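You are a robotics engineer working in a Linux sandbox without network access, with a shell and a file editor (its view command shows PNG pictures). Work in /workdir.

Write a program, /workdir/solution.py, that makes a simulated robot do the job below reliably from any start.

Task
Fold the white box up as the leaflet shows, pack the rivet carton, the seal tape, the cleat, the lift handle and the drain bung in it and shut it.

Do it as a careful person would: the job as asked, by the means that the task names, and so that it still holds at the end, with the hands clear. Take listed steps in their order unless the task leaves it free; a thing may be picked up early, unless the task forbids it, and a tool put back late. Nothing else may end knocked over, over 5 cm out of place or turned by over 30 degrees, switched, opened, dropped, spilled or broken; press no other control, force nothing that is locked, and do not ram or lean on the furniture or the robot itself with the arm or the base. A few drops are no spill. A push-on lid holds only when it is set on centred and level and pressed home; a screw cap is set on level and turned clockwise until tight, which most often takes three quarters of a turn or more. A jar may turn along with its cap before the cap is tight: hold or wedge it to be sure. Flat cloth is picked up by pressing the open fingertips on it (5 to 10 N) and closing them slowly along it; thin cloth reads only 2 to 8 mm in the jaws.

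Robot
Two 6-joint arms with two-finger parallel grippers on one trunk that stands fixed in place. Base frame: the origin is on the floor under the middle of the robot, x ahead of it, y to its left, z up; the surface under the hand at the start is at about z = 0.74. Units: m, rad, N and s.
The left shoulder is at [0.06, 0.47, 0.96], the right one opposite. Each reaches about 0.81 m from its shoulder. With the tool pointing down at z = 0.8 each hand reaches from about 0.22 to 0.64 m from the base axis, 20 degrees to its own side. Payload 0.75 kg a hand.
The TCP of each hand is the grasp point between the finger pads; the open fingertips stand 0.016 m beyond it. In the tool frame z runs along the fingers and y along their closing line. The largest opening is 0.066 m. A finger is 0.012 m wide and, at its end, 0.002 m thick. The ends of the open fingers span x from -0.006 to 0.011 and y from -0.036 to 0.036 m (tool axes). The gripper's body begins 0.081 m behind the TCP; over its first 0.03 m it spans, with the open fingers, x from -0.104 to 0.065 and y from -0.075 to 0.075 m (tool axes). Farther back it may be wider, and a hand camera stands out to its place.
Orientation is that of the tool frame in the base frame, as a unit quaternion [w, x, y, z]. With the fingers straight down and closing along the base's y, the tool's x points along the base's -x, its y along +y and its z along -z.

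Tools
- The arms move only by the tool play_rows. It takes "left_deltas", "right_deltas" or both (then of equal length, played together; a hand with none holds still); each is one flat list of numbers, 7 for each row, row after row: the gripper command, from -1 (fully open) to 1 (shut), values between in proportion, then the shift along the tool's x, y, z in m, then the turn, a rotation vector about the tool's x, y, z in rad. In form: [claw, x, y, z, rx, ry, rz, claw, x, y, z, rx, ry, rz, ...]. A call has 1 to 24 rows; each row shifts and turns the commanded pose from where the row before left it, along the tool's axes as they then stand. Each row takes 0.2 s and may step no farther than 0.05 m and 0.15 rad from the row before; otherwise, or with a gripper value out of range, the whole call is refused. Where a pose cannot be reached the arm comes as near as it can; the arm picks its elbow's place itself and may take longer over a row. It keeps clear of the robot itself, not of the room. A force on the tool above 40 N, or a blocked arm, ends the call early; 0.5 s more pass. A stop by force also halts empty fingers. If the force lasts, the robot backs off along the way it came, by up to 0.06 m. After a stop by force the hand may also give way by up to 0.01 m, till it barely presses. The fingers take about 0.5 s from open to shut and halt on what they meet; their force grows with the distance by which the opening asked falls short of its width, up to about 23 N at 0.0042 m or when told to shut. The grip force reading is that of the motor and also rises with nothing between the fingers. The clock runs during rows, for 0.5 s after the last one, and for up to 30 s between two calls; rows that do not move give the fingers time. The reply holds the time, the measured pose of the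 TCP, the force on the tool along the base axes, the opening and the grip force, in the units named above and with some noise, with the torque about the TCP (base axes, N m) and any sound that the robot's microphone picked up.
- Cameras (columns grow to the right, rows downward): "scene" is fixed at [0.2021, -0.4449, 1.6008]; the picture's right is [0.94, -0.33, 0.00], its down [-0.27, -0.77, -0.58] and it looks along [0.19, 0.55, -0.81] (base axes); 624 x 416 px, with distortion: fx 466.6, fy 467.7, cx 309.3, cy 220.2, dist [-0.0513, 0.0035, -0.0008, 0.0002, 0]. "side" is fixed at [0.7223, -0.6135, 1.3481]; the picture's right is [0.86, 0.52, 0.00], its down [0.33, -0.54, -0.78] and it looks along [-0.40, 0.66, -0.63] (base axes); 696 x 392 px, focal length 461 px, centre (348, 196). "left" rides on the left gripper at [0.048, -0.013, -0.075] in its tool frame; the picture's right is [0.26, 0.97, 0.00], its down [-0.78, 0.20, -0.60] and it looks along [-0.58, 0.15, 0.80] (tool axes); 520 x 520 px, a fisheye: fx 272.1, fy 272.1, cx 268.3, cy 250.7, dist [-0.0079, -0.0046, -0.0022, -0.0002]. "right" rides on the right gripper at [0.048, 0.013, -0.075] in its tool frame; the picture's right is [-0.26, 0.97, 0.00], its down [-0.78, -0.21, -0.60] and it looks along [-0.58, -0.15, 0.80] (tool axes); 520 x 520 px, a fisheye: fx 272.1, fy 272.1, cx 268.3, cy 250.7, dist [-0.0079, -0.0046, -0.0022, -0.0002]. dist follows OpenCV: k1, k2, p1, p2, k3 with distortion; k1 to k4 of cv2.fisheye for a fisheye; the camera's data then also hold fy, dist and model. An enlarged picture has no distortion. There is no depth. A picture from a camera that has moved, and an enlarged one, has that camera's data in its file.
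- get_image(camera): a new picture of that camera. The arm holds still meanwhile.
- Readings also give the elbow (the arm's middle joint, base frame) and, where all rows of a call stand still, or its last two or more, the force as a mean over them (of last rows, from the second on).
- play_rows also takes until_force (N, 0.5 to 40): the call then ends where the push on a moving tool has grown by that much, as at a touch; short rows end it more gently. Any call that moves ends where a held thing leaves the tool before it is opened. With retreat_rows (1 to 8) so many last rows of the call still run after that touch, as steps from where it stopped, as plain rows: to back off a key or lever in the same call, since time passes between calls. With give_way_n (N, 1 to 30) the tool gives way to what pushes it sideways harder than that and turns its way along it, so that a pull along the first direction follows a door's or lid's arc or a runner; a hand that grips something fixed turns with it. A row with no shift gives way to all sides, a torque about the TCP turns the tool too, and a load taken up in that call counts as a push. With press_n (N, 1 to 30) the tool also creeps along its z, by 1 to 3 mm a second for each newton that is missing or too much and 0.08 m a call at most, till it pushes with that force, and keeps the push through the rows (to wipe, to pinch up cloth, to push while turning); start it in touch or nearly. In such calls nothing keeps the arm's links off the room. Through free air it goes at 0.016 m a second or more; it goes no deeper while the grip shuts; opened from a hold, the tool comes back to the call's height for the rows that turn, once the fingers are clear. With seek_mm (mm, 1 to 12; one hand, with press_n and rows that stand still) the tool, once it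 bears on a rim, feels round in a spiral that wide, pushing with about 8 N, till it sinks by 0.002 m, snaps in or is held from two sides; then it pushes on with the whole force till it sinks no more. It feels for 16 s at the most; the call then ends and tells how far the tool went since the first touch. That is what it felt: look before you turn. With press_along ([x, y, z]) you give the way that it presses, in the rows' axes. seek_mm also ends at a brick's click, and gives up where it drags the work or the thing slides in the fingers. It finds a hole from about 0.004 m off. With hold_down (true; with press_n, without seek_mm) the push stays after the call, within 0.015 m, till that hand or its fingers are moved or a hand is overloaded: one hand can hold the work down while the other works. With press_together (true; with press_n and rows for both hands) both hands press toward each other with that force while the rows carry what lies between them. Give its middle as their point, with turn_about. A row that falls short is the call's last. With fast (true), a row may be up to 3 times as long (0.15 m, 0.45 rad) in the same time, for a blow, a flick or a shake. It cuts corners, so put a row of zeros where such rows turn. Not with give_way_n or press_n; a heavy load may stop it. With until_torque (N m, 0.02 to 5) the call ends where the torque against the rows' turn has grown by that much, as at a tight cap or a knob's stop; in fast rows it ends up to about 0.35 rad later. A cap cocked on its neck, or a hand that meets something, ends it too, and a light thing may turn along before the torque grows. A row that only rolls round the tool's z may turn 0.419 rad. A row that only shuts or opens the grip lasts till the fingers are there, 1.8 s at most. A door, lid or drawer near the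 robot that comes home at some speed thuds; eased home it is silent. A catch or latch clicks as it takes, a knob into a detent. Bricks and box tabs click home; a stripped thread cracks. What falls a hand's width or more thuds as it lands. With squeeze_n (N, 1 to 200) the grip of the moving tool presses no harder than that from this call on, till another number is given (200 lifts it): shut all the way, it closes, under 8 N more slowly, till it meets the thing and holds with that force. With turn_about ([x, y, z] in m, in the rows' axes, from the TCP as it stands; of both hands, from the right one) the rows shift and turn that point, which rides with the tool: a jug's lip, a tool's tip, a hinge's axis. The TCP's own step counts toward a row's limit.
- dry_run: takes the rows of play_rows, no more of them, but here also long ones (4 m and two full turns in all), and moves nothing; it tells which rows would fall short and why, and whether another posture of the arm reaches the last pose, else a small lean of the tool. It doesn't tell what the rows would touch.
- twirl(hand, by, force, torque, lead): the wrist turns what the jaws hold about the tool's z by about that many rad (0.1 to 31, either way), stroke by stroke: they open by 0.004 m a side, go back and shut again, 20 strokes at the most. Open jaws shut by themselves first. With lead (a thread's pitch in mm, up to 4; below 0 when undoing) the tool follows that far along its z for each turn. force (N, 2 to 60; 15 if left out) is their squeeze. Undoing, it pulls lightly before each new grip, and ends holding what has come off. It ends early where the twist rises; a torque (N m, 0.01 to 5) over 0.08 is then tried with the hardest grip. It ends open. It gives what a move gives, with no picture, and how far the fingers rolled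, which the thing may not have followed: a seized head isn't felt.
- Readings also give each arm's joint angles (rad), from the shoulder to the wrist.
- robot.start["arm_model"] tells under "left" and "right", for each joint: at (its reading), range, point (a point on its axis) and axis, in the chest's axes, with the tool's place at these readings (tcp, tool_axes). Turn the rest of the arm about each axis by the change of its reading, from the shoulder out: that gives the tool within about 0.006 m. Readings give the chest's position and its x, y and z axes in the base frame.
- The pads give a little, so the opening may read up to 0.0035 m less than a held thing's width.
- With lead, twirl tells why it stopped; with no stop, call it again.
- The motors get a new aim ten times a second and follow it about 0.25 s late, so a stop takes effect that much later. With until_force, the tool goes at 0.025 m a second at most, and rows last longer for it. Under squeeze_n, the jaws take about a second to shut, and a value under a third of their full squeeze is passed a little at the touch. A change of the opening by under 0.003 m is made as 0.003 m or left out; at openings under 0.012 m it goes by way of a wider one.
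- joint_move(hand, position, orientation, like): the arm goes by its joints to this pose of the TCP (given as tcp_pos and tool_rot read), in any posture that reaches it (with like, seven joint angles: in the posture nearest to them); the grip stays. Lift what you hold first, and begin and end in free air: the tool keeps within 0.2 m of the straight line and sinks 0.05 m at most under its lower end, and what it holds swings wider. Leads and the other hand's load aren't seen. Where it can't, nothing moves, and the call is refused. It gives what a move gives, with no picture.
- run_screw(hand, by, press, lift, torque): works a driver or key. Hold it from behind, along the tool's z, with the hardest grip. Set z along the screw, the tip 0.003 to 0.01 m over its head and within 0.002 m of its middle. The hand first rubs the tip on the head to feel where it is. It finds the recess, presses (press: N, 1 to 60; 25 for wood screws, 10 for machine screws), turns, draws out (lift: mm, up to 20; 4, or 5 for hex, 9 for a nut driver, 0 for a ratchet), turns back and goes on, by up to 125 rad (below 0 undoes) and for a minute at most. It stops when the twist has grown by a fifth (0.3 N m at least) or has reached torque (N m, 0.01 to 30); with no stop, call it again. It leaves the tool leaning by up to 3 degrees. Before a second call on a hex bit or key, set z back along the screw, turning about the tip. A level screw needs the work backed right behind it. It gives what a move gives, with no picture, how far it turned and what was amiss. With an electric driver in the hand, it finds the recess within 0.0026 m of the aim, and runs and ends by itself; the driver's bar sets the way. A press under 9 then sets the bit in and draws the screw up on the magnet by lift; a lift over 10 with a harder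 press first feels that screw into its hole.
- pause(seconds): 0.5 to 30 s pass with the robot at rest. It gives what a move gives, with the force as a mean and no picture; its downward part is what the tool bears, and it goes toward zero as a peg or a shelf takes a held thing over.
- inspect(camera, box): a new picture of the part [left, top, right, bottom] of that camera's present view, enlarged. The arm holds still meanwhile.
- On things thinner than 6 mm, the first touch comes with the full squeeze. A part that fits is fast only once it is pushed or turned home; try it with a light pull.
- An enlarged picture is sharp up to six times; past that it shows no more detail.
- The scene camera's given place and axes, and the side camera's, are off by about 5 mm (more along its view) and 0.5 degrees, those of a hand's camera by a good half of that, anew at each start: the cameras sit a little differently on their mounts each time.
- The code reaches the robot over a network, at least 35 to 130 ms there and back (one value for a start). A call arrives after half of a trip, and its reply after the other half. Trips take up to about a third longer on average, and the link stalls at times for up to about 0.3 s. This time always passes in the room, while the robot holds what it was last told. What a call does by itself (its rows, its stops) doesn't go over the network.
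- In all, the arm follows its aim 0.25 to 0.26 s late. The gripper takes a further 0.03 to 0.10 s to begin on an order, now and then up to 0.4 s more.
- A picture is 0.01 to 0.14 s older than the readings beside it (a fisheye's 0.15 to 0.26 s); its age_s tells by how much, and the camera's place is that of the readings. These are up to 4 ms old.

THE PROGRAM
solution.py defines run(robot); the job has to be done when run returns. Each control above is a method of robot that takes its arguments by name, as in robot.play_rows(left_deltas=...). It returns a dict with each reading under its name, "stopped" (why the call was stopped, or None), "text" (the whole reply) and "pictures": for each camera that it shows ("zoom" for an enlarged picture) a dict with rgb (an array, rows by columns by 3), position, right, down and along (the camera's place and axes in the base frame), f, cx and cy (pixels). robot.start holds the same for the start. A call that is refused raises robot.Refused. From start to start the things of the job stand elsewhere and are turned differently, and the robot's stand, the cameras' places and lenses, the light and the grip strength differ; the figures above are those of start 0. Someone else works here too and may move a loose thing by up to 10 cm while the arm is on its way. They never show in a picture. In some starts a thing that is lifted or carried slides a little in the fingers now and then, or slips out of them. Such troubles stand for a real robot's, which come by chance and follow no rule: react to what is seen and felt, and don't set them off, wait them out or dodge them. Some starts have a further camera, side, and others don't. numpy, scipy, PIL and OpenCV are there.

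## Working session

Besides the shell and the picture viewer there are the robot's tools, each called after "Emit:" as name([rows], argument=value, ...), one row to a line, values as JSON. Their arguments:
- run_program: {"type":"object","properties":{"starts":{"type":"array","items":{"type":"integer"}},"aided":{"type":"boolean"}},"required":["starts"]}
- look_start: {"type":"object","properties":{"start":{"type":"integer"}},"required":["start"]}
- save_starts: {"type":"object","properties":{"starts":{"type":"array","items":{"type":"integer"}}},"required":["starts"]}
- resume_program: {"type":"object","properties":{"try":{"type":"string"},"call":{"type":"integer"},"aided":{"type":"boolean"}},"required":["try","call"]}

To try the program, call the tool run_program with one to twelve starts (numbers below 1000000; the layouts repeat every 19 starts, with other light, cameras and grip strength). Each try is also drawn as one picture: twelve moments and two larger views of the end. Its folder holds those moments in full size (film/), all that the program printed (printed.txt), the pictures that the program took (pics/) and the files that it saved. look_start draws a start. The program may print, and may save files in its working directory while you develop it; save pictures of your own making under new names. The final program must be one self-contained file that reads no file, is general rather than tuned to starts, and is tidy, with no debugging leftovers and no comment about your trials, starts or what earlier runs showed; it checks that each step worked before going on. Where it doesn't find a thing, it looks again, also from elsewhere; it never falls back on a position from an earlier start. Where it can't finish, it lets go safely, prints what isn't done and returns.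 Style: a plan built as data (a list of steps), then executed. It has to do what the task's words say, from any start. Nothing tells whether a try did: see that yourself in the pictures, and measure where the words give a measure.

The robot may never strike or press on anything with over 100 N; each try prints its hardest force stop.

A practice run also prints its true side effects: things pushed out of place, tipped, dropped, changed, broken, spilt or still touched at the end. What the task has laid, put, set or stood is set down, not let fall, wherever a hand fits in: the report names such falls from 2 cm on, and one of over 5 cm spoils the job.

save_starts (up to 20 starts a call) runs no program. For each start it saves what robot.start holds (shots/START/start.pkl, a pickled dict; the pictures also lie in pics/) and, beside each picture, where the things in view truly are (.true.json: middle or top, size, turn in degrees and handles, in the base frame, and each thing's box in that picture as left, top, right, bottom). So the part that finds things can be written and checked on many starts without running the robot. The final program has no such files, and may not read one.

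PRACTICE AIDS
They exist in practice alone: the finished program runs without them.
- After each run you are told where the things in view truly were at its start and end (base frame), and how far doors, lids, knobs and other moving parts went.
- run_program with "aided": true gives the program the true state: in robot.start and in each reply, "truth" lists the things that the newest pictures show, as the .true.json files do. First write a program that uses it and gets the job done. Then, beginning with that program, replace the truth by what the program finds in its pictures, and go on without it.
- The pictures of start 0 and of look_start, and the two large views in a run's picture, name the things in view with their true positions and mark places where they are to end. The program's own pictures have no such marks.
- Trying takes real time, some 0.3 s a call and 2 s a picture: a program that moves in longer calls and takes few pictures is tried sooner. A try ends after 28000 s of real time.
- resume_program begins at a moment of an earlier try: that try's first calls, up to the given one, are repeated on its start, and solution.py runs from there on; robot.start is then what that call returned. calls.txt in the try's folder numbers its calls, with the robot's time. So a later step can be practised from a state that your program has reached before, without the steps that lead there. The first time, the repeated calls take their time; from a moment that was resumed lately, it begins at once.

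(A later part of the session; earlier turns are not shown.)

```bash
cd /workdir && cat dev/body.py dev/things.py dev/rig.py
```

```text
# ---------------------------------------------------------------- room for the arms
DECK_FRONT, DECK_BOTTOM, DECK_TOP = 0.18, 0.77, 0.833


def along_edges(corners, pairs, step):
    return np.vstack([np.linspace(corners[i], corners[k], 2 + int(np.linalg.norm(corners[i] - corners[k]) / step))
                      for i, k in pairs])


def frustum(a, b):
    """Points on the edges between two level rectangles, each x, x, y, y, z in mm."""
    corners = np.array([(r[i], r[k], r[4]) for r in (a, b) for i, k in ((0, 2), (1, 2), (1, 3), (0, 3))]) / 1000
    pairs = [(k + n, (k + 1) % 4 + n) for k in range(4) for n in (0, 4)] + [(k, k + 4) for k in range(4)]
    return np.unique(along_edges(corners, pairs, 0.022), axis=0)


FINGER = np.vstack([frustum((-3, 9, 0, 2.5, 16), (-24, 22, 2, 26, -45)),
                    frustum((-26, 26, 0, 27, -55), (-26, 26, 0, 27, -76))])
HOUSING = np.vstack([frustum((-22, 22, -75, 75, -81), (-22, 22, -75, 75, -101)),
                     frustum((-104, -45, -22, 22, -96), (-122, -45, -22, 22, -150)),
                     frustum((42, 66, -23, -3, -72), (42, 66, -23, -3, -93))])


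def body(hand, q, gap):
    """Balls (x, y, z, radius) that outline an arm and its hand, the fingers first."""
    t, joints, _ = chain(hand, q)
    finger = FINGER + [0, gap / 2, 0]
    points = np.vstack([finger, finger * [1, -1, 1], HOUSING * [1, SIDE[hand], 1]]) @ t[:3, :3].T + t[:3, 3]
    links = along_edges([joints[0], joints[2], joints[3], t[:3, 3] - 0.125 * t[:3, 2]], [(0, 1), (1, 2), (2, 3)], 0.035)
    return np.vstack([np.c_[points, np.zeros(len(points))], np.c_[links, np.full(len(links), 0.036)]])


def apart(a, b):
    return (cdist(a[:, :3], b[:, :3]) - a[:, 3:] - b[:, 3]).min()


def off_deck(balls):
    d = np.column_stack([balls[:, 0] - DECK_FRONT, np.maximum(DECK_BOTTOM - balls[:, 2], balls[:, 2] - DECK_TOP)])
    return (np.linalg.norm(np.maximum(d, 0), axis=1) + np.minimum(d.max(1), 0) - balls[:, 3]).min()


def joint_room(q):
    """How far (scaled to m) the joints are from their ends, from a stretched elbow and from a straight wrist."""
    return 0.06 * min((q - LIMITS[:, 0]).min() - 0.08, (LIMITS[:, 1] - q).min() - 0.08, q[2] - 0.55, q[4] - 0.2)


def box_balls(box, step=0.03):
    ts = box.frames()[0]
    rims = [along_edges(np.c_[poly, np.zeros(len(poly))], [(k - 1, k) for k in range(len(poly))], step) @ t[:3, :3].T
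            + t[:3, 3] for poly, t in zip(OUTLINES, ts)]
    return np.c_[np.vstack(rims), np.zeros(sum(map(len, rims)))]


class Ground:
    """How high things stand on the table, cell by cell."""
    CENTRE, HALF, CELL = np.array([0.45, 0.05]), 0.7, 0.005

    def __init__(self):
        self.grid = table_grid(self.CENTRE, self.HALF, self.CELL, TABLE)
        self.height = np.zeros(self.grid.shape[:2], np.float32)
        self.free = np.ones_like(self.height)

    def mark(self, taken):
        """Small things count as low; what is wide rises towards its middle, like a leaflet's stand."""
        inside = ndimage.distance_transform_edt(taken) * self.CELL
        self.height = np.where(taken, np.clip(1.2 * inside, 0.024, 0.27), 0).astype(np.float32)
        self.free = (ndimage.distance_transform_edt(~taken) * self.CELL - inside).astype(np.float32)

    def cells(self, p):
        return (p[:, :2] - self.CENTRE + self.HALF) / self.CELL

    def room(self, balls):
        cells = self.cells(balls)
        beside, above = sample(self.free, cells, 1.0), balls[:, 2] - TABLE - np.maximum(sample(self.height, cells), 0.024)
        return (np.maximum(beside, 0.7 * above) - balls[:, 3]).min()


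TOUCHING = {"arm": -0.014, "deck": -0.010, "table": -0.002}


def rooms(ground, arms):
    """The spare room (m) of each kind for arms given as joints and opening."""
    balls = {h: body(h, *arms[h]) for h in arms}
    out = {"the other arm": apart(*balls.values()) - 0.016} if len(arms) > 1 else {}
    for h, b in balls.items():
        out.update({h + " joints": joint_room(arms[h][0]), h + " deck": off_deck(b) - 0.012,
                    h + " table": b[2 * len(FINGER):, 2].min() - TABLE + 0.0, h + " things": ground.room(b) - 0.003})
    return out


# ---------------------------------------------------------------- the things to pack and how they are seen
def ramp(x, zero, one):
    return np.clip((x - zero) / (one - zero), 0, 1).astype(np.float32)


def colours(view):
    """How much (0 to 1) each pixel is of each colour, judged against the table's wood."""
    r, g, b = np.log(cv2.GaussianBlur(view.rgb.astype(np.float32), (0, 0), 0.9) + 4).transpose(2, 0, 1)
    brown = (r - g > 0.08) & (r - g < 0.5) & (g - b > 0.15) & (g - b < 0.8) & (g > 3.8)
    if brown.sum() < 500:
        brown = g > 0
    red, blue, light = (c - np.median(c[brown]) for c in (r - g, b - g, g))
    plain = ramp(blue - red, 1.0, 0.8) * ramp(blue - red, 0.16, 0.34)
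    return {"wood": ramp(np.abs(blue - red), 0.3, 0.2) * ramp(np.abs(red), 0.2, 0.12) * ramp(light, -1.1, -0.9),
            "blue": ramp(blue - red, 0.75, 1.0) * ramp(light, -1.1, -0.8), "red": ramp(red, 0.25, 0.5),
            "brass": ramp(blue, -0.25, -0.55) * ramp(red, 0.4, 0.25), "grey": plain * ramp(light, -0.4, -0.1),
            "dark": ramp(light - 0.8 * np.minimum(blue - red, 0.5), -0.45, -0.75) * ramp(blue - red, 1.1, 0.9)}


def clear_of_hand(view):
    """The pixels of a hand camera's picture that neither the open fingers nor the lens's rim cover."""
    mask, mount = np.zeros(view.rgb.shape[:2], np.uint8), view.mount
    cv2.circle(mask, view.c.astype(int), int(0.95 * view.f[0]), 1, -1)
    mask[int(view.c[1] + 0.7 * view.f[1]):] = 0
    for s in (-1, 1):
        corners = view.lens(((FINGER + [0, OPEN / 2, 0]) * [1, s, 1] - mount[:3, 3]) @ mount[:3, :3])
        cv2.fillConvexPoly(mask, cv2.convexHull(corners.astype(np.int32)), 0)
    return cv2.erode(mask, np.ones((9, 9))).astype(np.float32)


class Thing:
    """A thing to pack: its looks from above (colour, x, length, width in mm; no width for a ring) and its grip."""

    def __init__(self, name, size, seen_at, parts):
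        self.name, self.size, self.seen_at, self.parts = name, np.array(size) / 1000, seen_at / 1000, parts
        self.t = None

    def pattern(self, colour, yaw, cell):
        """Weights that are positive on the parts of that colour and negative round them."""
        x, y, _ = (table_grid((0, 0), round(0.064 / cell) * cell, cell, 0) @ rz(yaw) * 1000).transpose(2, 0, 1)
        out = np.min([np.maximum(np.abs(x - at) - length / 2, np.abs(y) - width / 2) if width
                      else np.abs(np.hypot(x, y) - at) - length / 2 for c, at, length, width in self.parts if c == colour], 0)
        on, beside = ramp(out, 1, -1), ramp(out, 0, 4) * ramp(out, 12, 8)
        return on / on.sum() - beside / beside.sum()

    def seek(self, views, centre, half, cell, yaws):
        """How well (0 to 1) the thing is seen at its likeliest place near centre, and that place."""
        k = round(0.064 / cell)
        grid = table_grid(centre, round(half / cell + k) * cell, cell, TABLE + self.seen_at)
        seen, total = {part[0]: 0 for part in self.parts}, 0.1
        for v in views:
            ray, px = v.t[:3, 3] - grid, v.project(grid)
            weight = (sample(v.clear, px) * ray[..., 2] ** 4 / (ray ** 2).sum(-1) ** 3).astype(np.float32)
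            seen, total = {c: seen[c] + weight * sample(v.colours[c], px) for c in seen}, total + weight
        best = (-1, None)
        for yaw in yaws:
            scores = [cv2.matchTemplate(seen[c] / total, self.pattern(c, yaw, cell), cv2.TM_CCORR) for c in seen]
            _, score, _, (i, j) = cv2.minMaxLoc(np.prod(np.maximum(scores, 0), 0) ** (1 / len(scores)))
            if score > best[0]:
                best = score, pose([*grid[j + k, i + k, :2], TABLE], rz(yaw))
        self.dbg = seen, total
        return best


THINGS = [
    ("rivet carton", (56, 38, 20), 14, [("blue", 0, 56, 38)]),
    ("seal tape", (50, 50, 19), 15, [("dark", 18.5, 13, 0)]),
    ("cleat", (86, 18, 19), 15, [("dark", 0, 86, 13)]),
    ("lift handle", (94, 22, 22), 15, [("grey", 0, 84, 8), ("grey", -39, 13, 20), ("grey", 39, 13, 20)]),
    ("drain bung", (54, 38, 20), 9, [("red", 14, 24, 20), ("brass", -23, 8, 38), ("brass", -10, 20, 6)]),
]


# ---------------------------------------------------------------- moving the soft arms
TIP = pose([0.003, 0.0, 0.016], np.eye(3))
FRICTION = np.array([0.005, 0.0125, 0.007, 0.0015, 0.001, 0.0045])
COMPLIANCE = 1 / np.array([250.0, 265.0, 227.0, 40.0, 40.0, 20.0])
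OPEN = 0.066


def sag(hand, q):
    """How far the arm's own weight pulls each joint from its aim."""
    t, p, a = chain(hand, q)
    upper, fore, along, across = (np.cross(v, -UP) @ a.T for v in (p[2] - p[1], p[3] - p[2], t[:3, 2], t[:3, 0]))
    outer = fore + 0.06 * along
    return np.array([0, 42.6 * upper[1] + 38.1 * outer[1], 26.6 * outer[2], 11.6 * along[3] - 2.1 * across[3],
                     8.8 * along[4] - 0.9 * across[4], 0]) / 1000


def aim(z, y=None, x=None):
    """Tool axes with the fingers along z and the closing line (or the camera's side) towards y (or x)."""
    z = unit(z)
    x = unit(np.cross(y, z)) if x is None else unit(x - z * (z @ x))
    return np.column_stack([x, np.cross(z, x), z])


class Goal:
    """Where the fingertips are to be, how far open, and with what force they push on the work."""

    def __init__(self, p, r, gap=None, push=(0, 0, 0)):
        self.p, self.r, self.gap, self.push = np.array(p, float), np.array(r), gap, np.array(push, float)

    def but(self, by=(0, 0, 0), **new):
        return Goal(**{"p": self.p + by, "r": self.r, "gap": self.gap, "push": self.push, **new})

    def towards(self, other, s):
        return Goal(self.p + s * (other.p - self.p), self.r @ rotm(s * rotv(self.r.T @ other.r)),
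                    self.gap + s * (other.gap - self.gap), self.push + s * (other.push - self.push))


class Trouble(Exception):
    """A step did not work."""


class Rig:
    """The robot with its calibration: takes true fingertip goals, gives true poses and pictures."""

    def __init__(self, robot):
        self.robot, self.reply = robot, robot.start
        self.cal, self.ground = Calibration(robot.start), Ground()
        self.lenses = {name: Camera(pic) for name, pic in robot.start["pictures"].items()}
        self.aims, self.goal, self.slide = {}, {}, {}
        self.trim = {h: np.zeros(3) for h in HANDS}
        for h in HANDS:
            q = self.joints(h)
            self.aims[h], self.goal[h], self.slide[h] = fk(h, q - sag(h, q)), self.here(h), np.zeros(6)
            if np.linalg.norm(rotv(DOWN @ self.aims[h][:3, :3])) < 0.03:
                self.aims[h][:3, :3] = DOWN

    def joints(self, hand):
        return ik(hand, read_pose(self.reply, hand))

    def tip(self, hand):
        return self.cal.tool(hand, self.joints(hand)) @ TIP

    def gap(self, hand):
        return self.reply[hand + "_grip_width"]

    def here(self, hand):
        t = self.tip(hand)
        return Goal(t[:3, 3], t[:3, :3], self.goal[hand].gap if hand in self.goal else self.gap(hand))

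    def miss(self, hand):
        return self.goal[hand].p - self.tip(hand)[:3, 3]

    def joints_for(self, hand, goal):
        return self.cal.joints(hand, pose(goal.p, goal.r) @ inv(TIP))

    def rooms(self, **goals):
        return rooms(self.ground, {h: (self.joints_for(h, g), OPEN if g.gap is None else g.gap) for h, g in goals.items()})

    def room(self, **paths):
        """The least spare room while the hands go through these goals together."""
        paths = {h: p if isinstance(p, list) else [p] for h, p in paths.items()}
        for h, path in paths.items():
            if np.abs(np.diff([self.joints_for(h, g) for g in path], axis=0)).max(initial=0) > 3:
                return -0.05
        return min(min(self.rooms(**{h: p[min(k, len(p) - 1)] for h, p in paths.items()}).values())
                   for k in range(max(map(len, paths.values()))))

    def row(self, hand, goal, last_q):
        """One row towards a goal, allowing for the joints' sag, friction and give."""
        q = self.joints_for(hand, goal.but(self.trim[hand]))
        self.slide[hand] = np.clip(self.slide[hand] + (q - last_q) / 0.003, -1, 1)
        load = COMPLIANCE * (goal.push @ jacobian(hand, q)[:3])
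        step = inv(self.aims[hand]) @ fk(hand, q - sag(hand, q) + FRICTION * self.slide[hand] + load)
        shift, turn = step[:3, 3], rotv(step[:3, :3])
        shift, turn = shift / max(1, np.linalg.norm(shift) / 0.049), turn / max(1, np.linalg.norm(turn) / 0.149)
        self.aims[hand] = self.aims[hand] @ pose(shift, rotm(turn))
        return [float(np.clip(1 - 2 * goal.gap / OPEN, -1, 1)), *shift.tolist(), *turn.tolist()], q

    def move(self, speed=0.1, rest=0, trims=None, squeeze=200, **paths):
        """Lead the hands through their goals together."""
        todo = self.stations({h: p if isinstance(p, list) else [p] for h, p in paths.items()}, speed)
        todo += todo[-1:] * rest
        q = {h: self.joints_for(h, self.goal[h].but(self.trim[h])) for h in paths}
        for h in paths:
            angles = np.array([q[h]] + [self.joints_for(h, station[h]) for station in todo])
            if np.abs(np.diff(angles, axis=0)).max() > 2:
                raise Trouble(f"the {h} wrist cannot turn that far")
        self.guard(todo)
        self.trim.update(trims or {})
        while todo:
            rows, done = {h + "_deltas": [] for h in paths}, min(len(todo), 24)
            for station, h in itertools.product(todo[:done], paths):
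                row, q[h] = self.row(h, station[h], q[h])
                rows[h + "_deltas"] += row
            self.reply = self.robot.play_rows(squeeze_n=squeeze, **rows)
            stop = self.reply["stopped"] or "out of reach" in self.reply["text"] and "a hand could not reach"
            if stop:
                for h in paths:
                    self.aims[h], self.goal[h] = fk(h, self.joints(h) - sag(h, self.joints(h))), self.here(h)
                if "left the tool" not in stop:
                    raise Trouble(stop)
                done = int(re.search(r"row (\d+)|$", stop).group(1) or done)
            self.goal.update(todo[done - 1])
            todo = todo[done:]

    def way(self, hand, a, b):
        """Goals from a to b along which the joints turn evenly."""
        qa, qb = self.joints_for(hand, a), self.joints_for(hand, b)
        n = 1 + int(max(np.linalg.norm(b.p - a.p) / 0.033, np.linalg.norm((qb - qa)[3:]) / 0.12))
        tips = [self.cal.tool(hand, qa + (qb - qa) * k / n) @ TIP for k in range(1, n)]
        return [Goal(t[:3, 3], t[:3, :3], b.gap) for t in tips] + [b]

    def travel(self, hand, goal, clear, below=0.0, squeeze=200):
        """Go up, over what is in the way (the balls clear, by below more) and down to a goal in free air."""
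        start, other = self.goal[hand].but(push=(0, 0, 0)), OTHER[hand]
        best = (-1, None)
        for height in TABLE + below + np.array([0.05, 0.09, 0.13, 0.18, 0.24]):
            a, b = (g.but(UP * max(height - g.p[2], 0)) for g in (start, goal))
            way = self.way(hand, a, b)
            room = min(self.room(**{hand: way[::2], other: self.goal[other]}), min(
                min(apart(body(hand, self.joints_for(hand, g), OPEN), clear) - 0.025, g.p[2] - TABLE - 0.03) - below
                for g in way[::2]))
            if room > best[0] + 0.002:
                best = room, [a] + way + [goal]
            if room > 0.004:
                break
        self.move(speed=0.2, rest=1, squeeze=squeeze, **{hand: best[1]})
        self.learn_trim(hand)

    def settle(self, hand, within=0.001, axes=(1, 1, 1), tries=4):
        """Trim the aim till the free fingertips are at their goal."""
        for _ in range(tries):
            miss = self.miss(hand) * axes
            if np.linalg.norm(miss) < within:
                return
            self.move(trims={hand: np.clip(self.trim[hand] + 0.7 * miss, -0.02, 0.02)}, **{hand: self.goal[hand]})

    def learn_trim(self, hand):
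        self.trim[hand] = self.trim[hand] + 0.4 * self.miss(hand)

    def look(self, name, at=None, radius=None):
        """A calibrated picture, enlarged to a ball round a point if one is given."""
        q, lens = self.joints(name) if name in HANDS else None, self.lenses[name]
        t = self.cal.camera(name, q, lens.t)
        if at is None:
            pic = self.robot.get_image(camera=name)["pictures"][name]
        else:
            size = np.array(lens.rgb.shape[1::-1])
            u = np.clip(lens.lens((at - t[:3, 3]) @ t[:3, :3]), 10, size - 10)
            k = lens.f[0] * radius / np.linalg.norm(at - t[:3, 3])
            part = np.r_[np.maximum(u - k, 0), np.minimum(u + k, size)]
            pic = self.robot.inspect(camera=name, box=[int(v) for v in part])["pictures"]["zoom"]
        view = View(pic, name, q)
        view.t = t
        return view

    def roomiest(self, options, enough=0.005):
        """The first of the options (paths by hand) that has room enough, else the one with most."""
        best = (-1, None)
        for paths in options:
            best = max(best, (self.room(**paths), paths), key=lambda pair: pair[0])
            if best[0] > enough:
                break
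        return best[1]

    def wait(self, seconds):
        for _ in range(int(np.ceil(seconds / 30))):
            self.reply = self.robot.pause(seconds=max(float(seconds / np.ceil(seconds / 30)), 0.5))

    def stations(self, paths, speed):
        """The hands' goals row by row; a hand whose list is shorter waits at its last."""
        out = [{h: self.goal[h] for h in paths}]
        for k in range(max(map(len, paths.values()))):
            ends = {h: path[min(k, len(path) - 1)] for h, path in paths.items()}
            legs = {h: (out[-1][h], g.but(gap=out[-1][h].gap if g.gap is None else g.gap)) for h, g in ends.items()}
            n = int(np.ceil(max(max(np.linalg.norm(b.p - a.p) / (0.2 * speed), np.linalg.norm(b.push - a.push) / 6,
                                    np.linalg.norm(rotv(a.r.T @ b.r)) / 0.13, 1) for a, b in legs.values())))
            out += [{h: a.towards(b, j / n) for h, (a, b) in legs.items()} for j in range(1, n + 1)]
        return out[1:]

    def guard(self, stations):
        """Refuse a move that would lead into the table, the deck or the other arm."""
        now = self.rooms(**self.goal)
        for station in stations[::-2]:
            for kind, room in self.rooms(**self.goal | station).items():
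                if room < min(TOUCHING.get(kind.split()[-1], -1), now[kind] - 0.002):
                    raise Trouble(f"no room ({kind})")
```

```bash
cd /workdir && cat dev/moves.py dev/job.py
```

```text
# ---------------------------------------------------------------- the hands' moves, in the box's own axes
SIDES = {-1: "near", 1: "far"}


def lean(degrees, heading):
    """The fingers' direction: down, and leaning so far towards that heading (degrees)."""
    a, b = np.radians([degrees, heading])
    return np.array([np.sin(a) * np.cos(b), np.sin(a) * np.sin(b), -np.cos(a)])


def level(heading):
    return lean(90, heading)


def polar(radius, degrees):
    return radius * np.array([np.cos(np.radians(degrees)), np.sin(np.radians(degrees))])


def at(box, place, z, camera, gap, push=(0, 0, 0), finger=None):
    """A goal in the box's axes (mm); with finger, the place is that of the fingertip lying towards that heading."""
    turn, r = rz(box.yaw), aim(z, x=level(camera) if np.isscalar(camera) else camera)
    p = np.array(place, float)
    if finger is not None:
        p -= np.sign(r[:, 1] @ level(finger)) * gap / 2 * r[:, 1]
    return Goal([*box.t[:2, 3], TABLE] + turn @ p / 1000, turn @ r, gap / 1000, turn @ push)


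def resting(goal, force):
    """The goal raised so that the fingertips' lowest corner is at its height, pressing down."""
    drop = 0.0055 * abs(goal.r[2, 0]) + (goal.gap / 2 + 0.002) * abs(goal.r[2, 1])
    return goal.but(UP * drop, push=-UP * force)


def pin(box, u, v, tilt, heading, force=10, gap=50, camera=180):
    """Both fingertips press the board to the table."""
    return resting(at(box, (u, v, 3), lean(tilt, heading), heading + camera, gap), force)


def ear_pinch(box, s, u=105.2, v=-132, gap=36, force=5):
    """The jaws across the end of a flat front ear, the inner finger at u, in the slit beside it."""
    return at(box, (s * (u + gap / 2), v, 0), -UP, 90, gap, -force * UP)


def side_push(box, s, angle, clear=0):
    """The outer finger of the open hand behind a side that stands at angle."""
    if angle < 85:
        out, up = polar(np.interp(angle, [20, 50, 85], [44, 42, 48]) + clear, angle) + [1.5, -12]
    else:
        out, up = polar(36, angle) + polar(1.5 + clear, angle - 90)
    return at(box, (s * (101.5 + out), -10, max(1.5 + up, 5)), -UP, -90, 60, finger=90 - 90 * s)


def swung(box, name, goal, degrees):
    """The goal carried round a panel's crease."""
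    _, points, axes = box.frames()
    pivot, turn = points[INDEX[name]], rotm(axes[INDEX[name]] * np.radians(degrees))
    return goal.but(p=pivot + turn @ (goal.p - pivot), r=turn @ goal.r)


def ear_roll(box, s, angles):
    return [swung(box, SIDES[s], ear_pinch(box, s), a).but(gap=0.03) for a in angles]


def wall_lift(box, angle, tilt, camera, out=0):
    """The lower finger of the open hand under the front wall, which stands at angle."""
    v, up = polar(np.interp(angle, [25, 60], [68, 40]), angle) + polar(1.5, angle - 90)
    return at(box, (0, -76.5 - v - out, 1.5 + up), lean(tilt, 90), camera, 64, finger=-90)


def wall_roll(box, angle, u, tilt, camera):
    """The far finger leads the inner wall over the top, through angle in all; the near one stays outside the wall."""
    up, v = polar(6.9, min(angle, 90)) + polar(37, angle) + polar(1.5 + 2.5 * (angle < 60), angle - 90)
    tilt = np.interp(angle, [60, 140], [25, tilt])
    gap = min(max(v + np.interp(angle, [90, 180], [18, 8]), 30 * (angle < 90)) / np.cos(np.radians(tilt)), 65)
    push = -UP * np.interp(angle, [40, 90], [0, 5])
    return at(box, (u, -76.5 + v, 50.6 + up), lean(tilt, 90), camera, gap, push, finger=90)


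def grip(box, name, u, v, heading, camera, gap=0, above=0):
    """The jaws across a panel's faces; place (mm) and the fingers' heading are those on the flat blank."""
    t = box.frames()[0][INDEX[name]]
    r = aim(level(heading), x=level(heading + 90 * camera))
    return Goal(t[:3, :3] @ [u, v, above] / 1000 + t[:3, 3], t[:3, :3] @ r, gap / 1000)


def ear_name(s, end):
    return SIDES[s] + (" back ear" if end > 0 else " front ear")


def ear_turn(box, s, end, angles):
    name = ear_name(s, end)
    return [grip(box.copy({SIDES[s]: 88, name: a}), name, 127 * s, 114 * end, 90 + 90 * s, -end) for a in angles]


def front_pins(box):
    """Ways for the right hand to hold the blank down by its flat front."""
    return [pin(box, -10, -100, 38, 80, 16), pin(box, -50, -165, 38, 85, 14), pin(box, 70, -165, 32, 80, 14, 0, 90)]


def wall_pinch(box, u, tilt, aside, gap):
    """The jaws slantwise over the double wall, so that shutting them lifts the inner wall's foot."""
    z = rx(np.radians(tilt)) @ lean(aside, 0)
    return at(box, (u, -70 + 0.3 * min(tilt, 0), 7 + 0.1 * aside + 0.2 * abs(tilt)), z, 180, gap)


def pitched(box, degrees):
    """The box tipped up on its front edge."""
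    other, edge, turn = box.copy(), np.array([0, -0.078, 0]), rx(np.radians(degrees) - np.arcsin(box.t[2, 1]))
    other.t = box.t @ pose(edge - turn @ edge, turn)
    return other


def wall_grip(box, aside, gap=0):
    """The jaws across the double front wall."""
    return Goal(box.t[:3] @ [-0.01, -0.073, 0.02, 1], box.t[:3, :3] @ aim(lean(aside, 0), x=level(180)), gap / 1000)


def wing_turn(box, s, angles):
    name = SIDES[s] + " wing"
    return [grip(box.copy({name: a}), name, 125 * s, 230, -90 - s * np.interp(a, [30, 135], [5, 20]), s) for a in angles]


def flap_turn(box, poses):
    """The flap held by its faces while back wall, lid and flap go through these angles."""
    return [grip(box.copy(dict(zip(("back", "lid", "flap"), p))), "flap", 0, 290, np.interp(sum(p), [60, 150], [-90, -65]), -1)
            for p in poses]


def floor_pins(box):
    """Ways for the right hand to hold the tray down."""
    return [pin(box, u, v, tilt, 90, 14) for u in (0, -30) for v, tilt in ((-10, 28), (5, 35))]


def lid_lift(box, angle, camera, clear=0):
    """The fingers' edges behind the crease of the flap, the lid and the back wall standing at angle."""
    v, up = polar(192, angle)
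    return at(box, (0, 84 + v + clear, up - 28), lean(22, -90), camera, 50)


def lid_push(box, angle, reach, force=0):
    """The fingertips on the lid, which is folded by angle, reach mm from its crease."""
    corner = 1.5 + 5.5 * abs(np.cos(np.radians(angle + 32)))
    up, v = polar(reach, -angle) + polar(corner, 90 - angle)
    return at(box, (0, 76.5 + v, 50.6 + up), lean(32, -90), -90, 50, -force * UP)


def flap_push(box, lid, flap, clear=0):
    """The shut fingertips on the outside of the flap."""
    up, v = polar(142.9, -lid) + polar(34, -lid - flap) + polar(3 + clear, 90 - lid - flap)
    return at(box, (0, 76.5 + v, max(50.6 + up, 59)), lean(50, 90), 180, 0)


def wing_pinch(box, s, angles):
    """One finger on the wing's edge, the other behind the lid: shutting presses the two together."""
    name, path = SIDES[s] + " wing", []
    for a in angles:
        skew = np.interp(a, [75, 165], [38, 0])
        along, across = polar(42, 180 - a - skew)
        gap = across + 3 + (along + 7) * np.tan(np.radians(skew))
        path.append(grip(box.copy({name: 180 - skew}), name, (96.5 + along) * s, 225, 8 * s - 90, 1, gap, gap / 2 - across - 1.5))
    return path


# ---------------------------------------------------------------- the job
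PARK = {"left": Goal([0.26, 0.42, 1.05], DOWN, OPEN), "right": Goal([0.27, -0.40, 1.03], DOWN, OPEN)}


class Job:
    def __init__(self, robot):
        self.rig, self.box = Rig(robot), None

    def survey(self):
        rig = self.rig
        first = [View(rig.robot.start["pictures"]["left"], "left")]
        rig.move(speed=0.2, **PARK)
        views = [rig.look(name) for name in rig.lenses if name not in HANDS]
        score, self.box = find_blank(first + views, [0.4, 0.1], 0.3, np.radians(np.arange(-180, 180, 5)))
        c = self.box.t[:3, 3]
        stations = {
            "left": [((0, 0.10, 0.20), 0, 0, 180), ((0, 0.12, 0.15), 30, -60, 110), ((0.04, 0.04, 0.14), 30, 20, 120),
                     ((0, 0.0, 0.14), 10, -45, 60), ((-0.05, 0.04, 0.14), 30, -140, 100), ((0, -0.02, 0.18), 10, 120, 220)],
            "right": [((0, -0.24, 0.20), 5, 90, 230), ((0, -0.16, 0.14), 35, 70, 270), ((0.05, -0.20, 0.13), 35, 10, 240),
                      ((0, -0.12, 0.13), 50, 70, 150), ((-0.05, -0.18, 0.13), 35, 140, 300), ((0, -0.24, 0.12), 10, 60, 280)]}
        for h in HANDS:
            own = []
            for offset, tilt, heading, side in stations[h]:
                p = np.array([np.clip(c[0], 0.34, 0.40), min(c[1], 0.25 if h == "left" else 0.16), TABLE]) + offset
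                rig.move(speed=0.2, rest=2, **{h: Goal(p, aim(lean(tilt, heading), x=level(side)))})
                own.append(rig.look(h))
                rig.learn_trim(h)
            rig.cal.mount[h] = find_mount(own, rig.cal.mount[h])
            views += own
            rig.move(speed=0.2, **{h: PARK[h]})
        self.box, used = rig.cal.add(views, self.box)
        print(score, used, self.box.t[:2, 3] * 1000, np.degrees(self.box.yaw))

    def local(self, hand):
        """The fingertips in the box's axes (mm)."""
        return (self.rig.tip(hand)[:3, 3] - [*self.box.t[:2, 3], TABLE]) @ rz(self.box.yaw) * 1000

    def go(self, hand, goal, above=0.0):
        self.rig.travel(hand, goal.but(UP * above, push=(0, 0, 0)), box_balls(self.box))

    def park(self, *hands):
        for h in hands or HANDS:
            if np.linalg.norm(self.rig.goal[h].p - PARK[h].p) > 0.01:
                self.go(h, PARK[h])

    def press(self, **goals):
        for h, g in goals.items():
            self.go(h, g, 0.012)
        self.rig.move(speed=0.04, **goals)

    def watch(self, cameras, shift=0.012, loose={}):
        """Fit the box to new pictures."""
        rig, views = self.rig, []
        balls = box_balls(self.box)[:, :3]
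        middle = (balls.min(0) + balls.max(0)) / 2
        for name in cameras:
            views.append(rig.look(name) if name in HANDS else rig.look(name, middle, shift + np.linalg.norm(balls - middle, axis=1).max()))
        matched, sought = locate(self.box, views, shift, loose)
        compare(views, matched, sought, loose)

    def best_place(self, paths, wanted=0.006):
        """The place for the box, near where it lies, that leaves the hands most room for their paths."""
        rig, now = self.rig, np.array([*self.box.t[:2, 3], self.box.yaw])

        def placed(p):
            box = Box(*p)
            box.angles = self.box.angles
            return box

        def box_room(p):
            balls = box_balls(placed(p))
            return min(rig.ground.room(balls) - 0.004, off_deck(balls) - 0.004)

        def merit(p, least):
            cost = 0.012 * np.linalg.norm((p - now) * [1, 1, 0.15]) + 0.003 * np.any(p != now)
            room = min(wanted, box_room(p))
            if room - cost > least:
                room = min(room, *(rig.room(**path) for path in paths(placed(p))))
            return room - cost

        best = merit(now, -1), now
        if best[0] > 0.001:
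            return self.box.copy()
        grid = itertools.product(np.arange(0.30, 0.47, 0.03), np.arange(0.06, 0.31, 0.04), np.radians([-12, 0, 12]))
        steps = np.array(list(itertools.product((-1, 0, 1), repeat=3))) * [0.01, 0.014, 0.07]
        for k in range(3):
            for p in np.array(list(grid)) if k == 0 else best[1] + steps / k:
                best = max(best, (merit(p, best[0]), p), key=lambda pair: pair[0])
        print("place", round(best[0] * 1000), best[1] * [1000, 1000, 57.3], round(box_room(best[1]) * 1000), [why(**p) for p in paths(placed(best[1]))])
        return placed(best[1])

    def slide(self, paths):
        """Slide the box, with both hands pressing on it, to where the paths have room."""
        goal = self.best_place(paths)
        for _ in range(4):
            step = 1.1 * difference(goal.t, self.box.t)
            if np.linalg.norm(step * [1, 1, 1, 0, 0, 0.15]) < 0.010:
                return
            way = [Box(*(self.box.t[:2, 3] + k * step[:2]), self.box.yaw + k * step[5]) for k in np.linspace(0, 1, 6)]
            pads = self.rig.roomiest({"left": [pin(box, u, v, 20, heading, 7) for box in way]}
                                     for v in (150, 40) for u in (0, 50) for heading in (-70, -110))
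            pads |= self.rig.roomiest({"right": [pin(box, u, -155, tilt, heading, 6) for box in way]}
                                      for tilt in (20, 30, 38) for u in (0, -50, 50) for heading in (70, 45, 95))
            self.press(**{h: pads[h][0] for h in HANDS})
            drag = {h: 3.5 * unit(pads[h][-1].p - pads[h][0].p) for h in HANDS}
            self.rig.move(speed=0.14, **{h: [g.but(push=g.push + drag[h]) for g in pads[h][1:]] for h in HANDS})
            self.box.t = goal.t
            self.lift(*HANDS, by=0.08)
            self.watch(list(self.rig.lenses), 0.01, reaches=(24, 18, 12, 9, 6, 4, 3, 2, 2))
            print("slid", difference(goal.t, self.box.t)[[0, 1, 5]] * [1000, 1000, 57])

    def raise_side(self, s, seconds):
        """Push the side over, well past upright, and hold it there till it stays upright by itself."""
        rig, name, start = self.rig, SIDES[s], min(self.box[SIDES[s]], 80)
        self.go("left", side_push(self.box, s, start, 12), 0.04)
        self.hold(pin(self.box, -10, -100, 38, 80, 16))
        rig.move(speed=0.07, left=[side_push(self.box, s, start, 12)]
                 + [side_push(self.box, s, a) for a in np.linspace(start, 170, 10)])
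        for _ in range(seconds):
            rig.wait(3)
            show("over", "left"), peek()
        rig.move(speed=0.08, left=[side_push(self.box, s, a, 4) for a in (125, 105, 86)] + [side_push(self.box, s, 70, 10)])
        self.box[name] = 85
        self.lift("left")
        self.watch(["scene", "left"], loose=[name, name + " front ear", name + " back ear"], play=20)

    def fold_ear(self, s, end):
        rig, name = self.rig, ear_name(s, end)

        def hands(box):
            path = ear_turn(box, s, end, np.linspace(box[name], 155, 10))
            return rig.roomiest({"left": path, "right": goal} for goal in front_pins(box))

        self.slide(lambda box: [hands(box)])
        self.hold(hands(self.box)["right"])
        path = hands(self.box)["left"]
        self.go("left", path[0].but(gap=0.03), 0.035)
        rig.move(left=path[0].but(gap=0.03))
        rig.move(rest=1, left=path[0])
        rig.move(speed=0.07, left=path)
        rig.wait(3)
        show(name, "left"), peek()
        path = ear_turn(self.box, s, end, (140, 120, 105, 90))
        rig.move(speed=0.07, rest=1, left=path + [path[-1].but(gap=0.025)])
        self.lift("left")
        self.box[name] = 88
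        self.watch(["scene", "left"], loose=[name, SIDES[s]], play=20)

    def lift(self, *hands, by=0.05):
        self.rig.move(rest=1, **{h: [self.rig.here(h), self.rig.here(h).but(UP * by)] for h in hands})

    def hold(self, goal):
        if np.linalg.norm(goal.p - self.rig.goal["right"].p) > 0.012:
            self.press(right=goal)

    def start_side(self, s):
        """Pinch the side's front ear by its edges and roll it up, so that the side stays off the table."""
        rig, name = self.rig, SIDES[s]

        def skim(box, u, v):
            return ear_pinch(box, s, u, v, 50, 0).but(UP * 0.001)

        self.slide(lambda box: [{"left": [skim(box, 106, -144)] + ear_roll(box, s, (25, 48))},
                                {"left": [side_push(box, s, 19, 10), side_push(box, s, 150)],
                                 "right": pin(box, -10, -100, 38, 80)}])
        self.park("right")
        self.go("left", skim(self.box, 106, -144), 0.014)
        self.watch(["left"])
        rig.move(speed=0.03, left=[skim(self.box, 106, -144), skim(self.box, 102, -143)])
        rig.settle("left", 0.001, (1, 0, 1))
        show("edge", "left")
        rig.move(speed=0.03, left=skim(self.box, 102, -129.5))
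        show("in", "left")
        rig.move(speed=0.03, left=rig.goal["left"].but(push=-5 * UP))
        rig.move(rest=2, left=ear_pinch(self.box, s, 104, -130.5).but(gap=0.03))
        show("shut", "left")
        if rig.gap("left") < 0.033:
            raise Trouble("the ear was not pinched")
        self.box.t[:2, 3] += (rig.tip("left")[:3, 3] - ear_pinch(self.box, s).p)[:2]
        rig.move(speed=0.06, left=ear_roll(self.box, s, (8, 18, 28, 38, 48)))
        peek()
        rig.move(speed=0.06, rest=1, left=ear_roll(self.box, s, (38, 28)) + [ear_roll(self.box, s, [22])[0].but(gap=0.048)])
        self.box[name] = 20
        self.go("left", side_push(self.box, s, 20, 12), 0.05)
        self.watch(["scene", "left"], 0.008, loose=[name])

    def raise_front(self):
        """Lift the box by a side, get a finger under the front wall, press the floor down and push the wall up."""
        rig = self.rig

        def handle(box, gap):
            return at(box, (101.5, -15, 24), -UP, -90, gap)

        def floor(box):
            return pin(box, 0, 40, 25, -90, 18, camera=0)

        self.slide(lambda box: [{"left": handle(box, 30), "right": wall_lift(box, 25, 45, 180, 60)},
                                {"left": floor(box), "right": [wall_roll(box, a, 15, 180) for a in (0, 90, 180)]}])
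        self.go("right", wall_lift(self.box, 25, 45, 180, 60))
        self.go("left", handle(self.box, 30), 0.04)
        rig.move(left=handle(self.box, 30))
        rig.move(rest=2, left=handle(self.box, 0))
        rig.move(left=handle(self.box, 0).but(UP * 0.06))
        peek()
        rig.move(right=wall_lift(self.box, 25, 45, 180))
        rig.move(rest=1, left=[handle(self.box, 0).but(UP * 0.025), handle(self.box, 30).but(UP * 0.025)])
        self.lift("left")
        peek()
        self.press(left=floor(self.box))
        peek()
        self.watch(["scene", "left"], 0.01, loose=["front", "top", "inner"])
        rig.move(speed=0.06, right=[wall_lift(self.box, a, 45, 180) for a in range(30, 101, 10)])
        rig.wait(20)
        show("up"), peek()
        rig.move(right=[wall_lift(self.box, a, 45, 180) for a in range(90, 20, -15)])
        self.box["front"] = 55
        self.watch(["scene", "left"], loose=["front", "top", "inner"])

    def lock_front(self):
        rig = self.rig
        first = wall_roll(self.box, 0, 25, 180)
        back = self.box.t[:3, :3] @ [0, -0.085, -0.03]
        rig.move(right=[wall_lift(self.box, 25, 45, 180, 70), wall_lift(self.box, 25, 45, 180, 70).but(gap=0.03), first.but(back)])
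        for part in ((0, 20, 40, 60, 75, 90), (105, 120, 135), (145, 155)):
            rig.move(speed=0.05, right=[wall_roll(self.box, a, np.interp(a, [100, 160], [25, 17]), 180) for a in part])
            show(part[-1], "right"), peek(0, -60, 0.13)
        self.lift("left", by=0.1)
        snap("low")
        rig.move(rest=3, right=at(self.box, (0, -73, 7), lean(17, 90), 180, 0, -8 * UP))
        show("shut", "right"), peek(0, -60, 0.13)
        rig.wait(3)
        show("shut", "right"), peek(-55, -68, 0.04, w=5), peek(55, -68, 0.04, ["left"], w=5)

    def reach_in(self, hand, goal, gap, back=0.04):
        """Come to a grip along the fingers, with open jaws."""
        self.go(hand, goal.but(-back * goal.r[:, 2], gap=gap))

    def take(self, hand, goal, gap):
        self.rig.move(speed=0.07, **{hand: goal.but(gap=gap)})
        self.rig.settle(hand, 0.002, tries=2)
        self.rig.move(rest=2, **{hand: goal})

    def let_go(self, hand, gap, back=0.04):
        here = self.rig.here(hand).but(gap=gap)
        self.rig.move(rest=1, **{hand: [here, here, here, here.but(-back * here.r[:, 2])]})

    def stand_lid(self):
        rig, flat = self.rig, pitched(self.box, 0)
        self.take("left", flap_turn(self.box, [(0, 0, 0)])[0], 0.064)
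        steps = [(pitched(flat, 19 - 19 * k), (35 * k, 0, 0)) for k in (0.33, 0.66, 1)]
        rig.move(right=[wall_grip(box, 20).but(push=-4 * UP) for box, _ in steps], left=[flap_turn(box, [p])[0] for box, p in steps])
        self.box = flat
        rig.move(left=flap_turn(flat, np.linspace((35, 0, 0), (90, 14, 0), 6)))
        rig.wait(3)
        show("back up"), peek(0, 60, 0.2, w=100)
        rig.move(left=flap_turn(flat, np.linspace((90, 14, 0), (45, 0, 0), 5)))
        self.let_go("left", 0.05)
        self.box = flat.copy({"back": 40})
        self.watch(["scene", "left"], loose={"back": (10, 80)})

    def fold_wing(self, s):
        rig, name = self.rig, SIDES[s] + " wing"
        self.reach_in("left", wing_turn(self.box, s, [self.box[name]])[0], 0.05, 0.05)
        self.watch(["scene", "left"], loose={"back": (20, 65)})
        path = wing_turn(self.box, s, np.linspace(self.box[name], 138, 9))
        self.take("left", path[0], 0.05)
        rig.move(speed=0.07, left=path)
        rig.wait(2)
        show(name), peek(0, 100, 0.16, ["side"], w=80)
        rig.move(speed=0.07, left=wing_turn(self.box, s, (120, 105, 90, 78)))
        self.let_go("left", 0.025, 0.06)
        self.box[name] = 75

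    def pitch(self, degrees):
        steps = np.linspace(np.degrees(np.arcsin(self.box.t[2, 1])), degrees, 4)
        self.rig.move(rest=1, right=[wall_grip(pitched(self.box, a), 20).but(push=-3 * UP) for a in steps])
        self.box = pitched(self.box, degrees)

    def fold_flap(self):
        rig = self.rig

        def now():
            return [self.box[n] for n in ("back", "lid", "flap")]

        self.reach_in("left", flap_turn(self.box, [now()])[0], 0.05)
        self.watch(["scene", "left"], loose={"back": (15, 65)})
        self.take("left", flap_turn(self.box, [now()])[0], 0.05)
        rig.move(left=flap_turn(self.box, np.linspace(now(), (35, 0, 118), 9)))
        rig.wait(3)
        show("flap"), peek(0, 60, 0.2, ["scene", "side"], w=100)
        rig.move(left=flap_turn(self.box, np.linspace((35, 0, 118), (42, 0, 66), 5)))
        self.let_go("left", 0.03)
        self.box["flap"] = 66
        self.watch(["scene", "left"], loose={"back": (10, 80), "flap": (0, 110)})

    def crease_wing(self, s):
        rig, name = self.rig, SIDES[s] + " wing"
        self.reach_in("left", wing_pinch(self.box, s, [self.box[name]])[0], 0.066, 0.105)
        self.watch(["scene", "left"], loose={"back": (20, 65)})
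        path = wing_pinch(self.box, s, np.linspace(self.box[name], 165, 7))
        self.take("left", path[0], 0.066)
        rig.move(speed=0.05, left=path)
        rig.wait(3)
        show(name), peek(0, 100, 0.16, ["side"], w=80), peek(r=0, cams=["left"])
        path = wing_pinch(self.box, s, (145, 125, 105, 90))
        rig.move(speed=0.07, left=path)
        self.let_go("left", 0.066, 0.105)
        self.box[name] = 95
        self.watch(["scene", "left"], loose={"back": (20, 65), name: (40, 120)})
```

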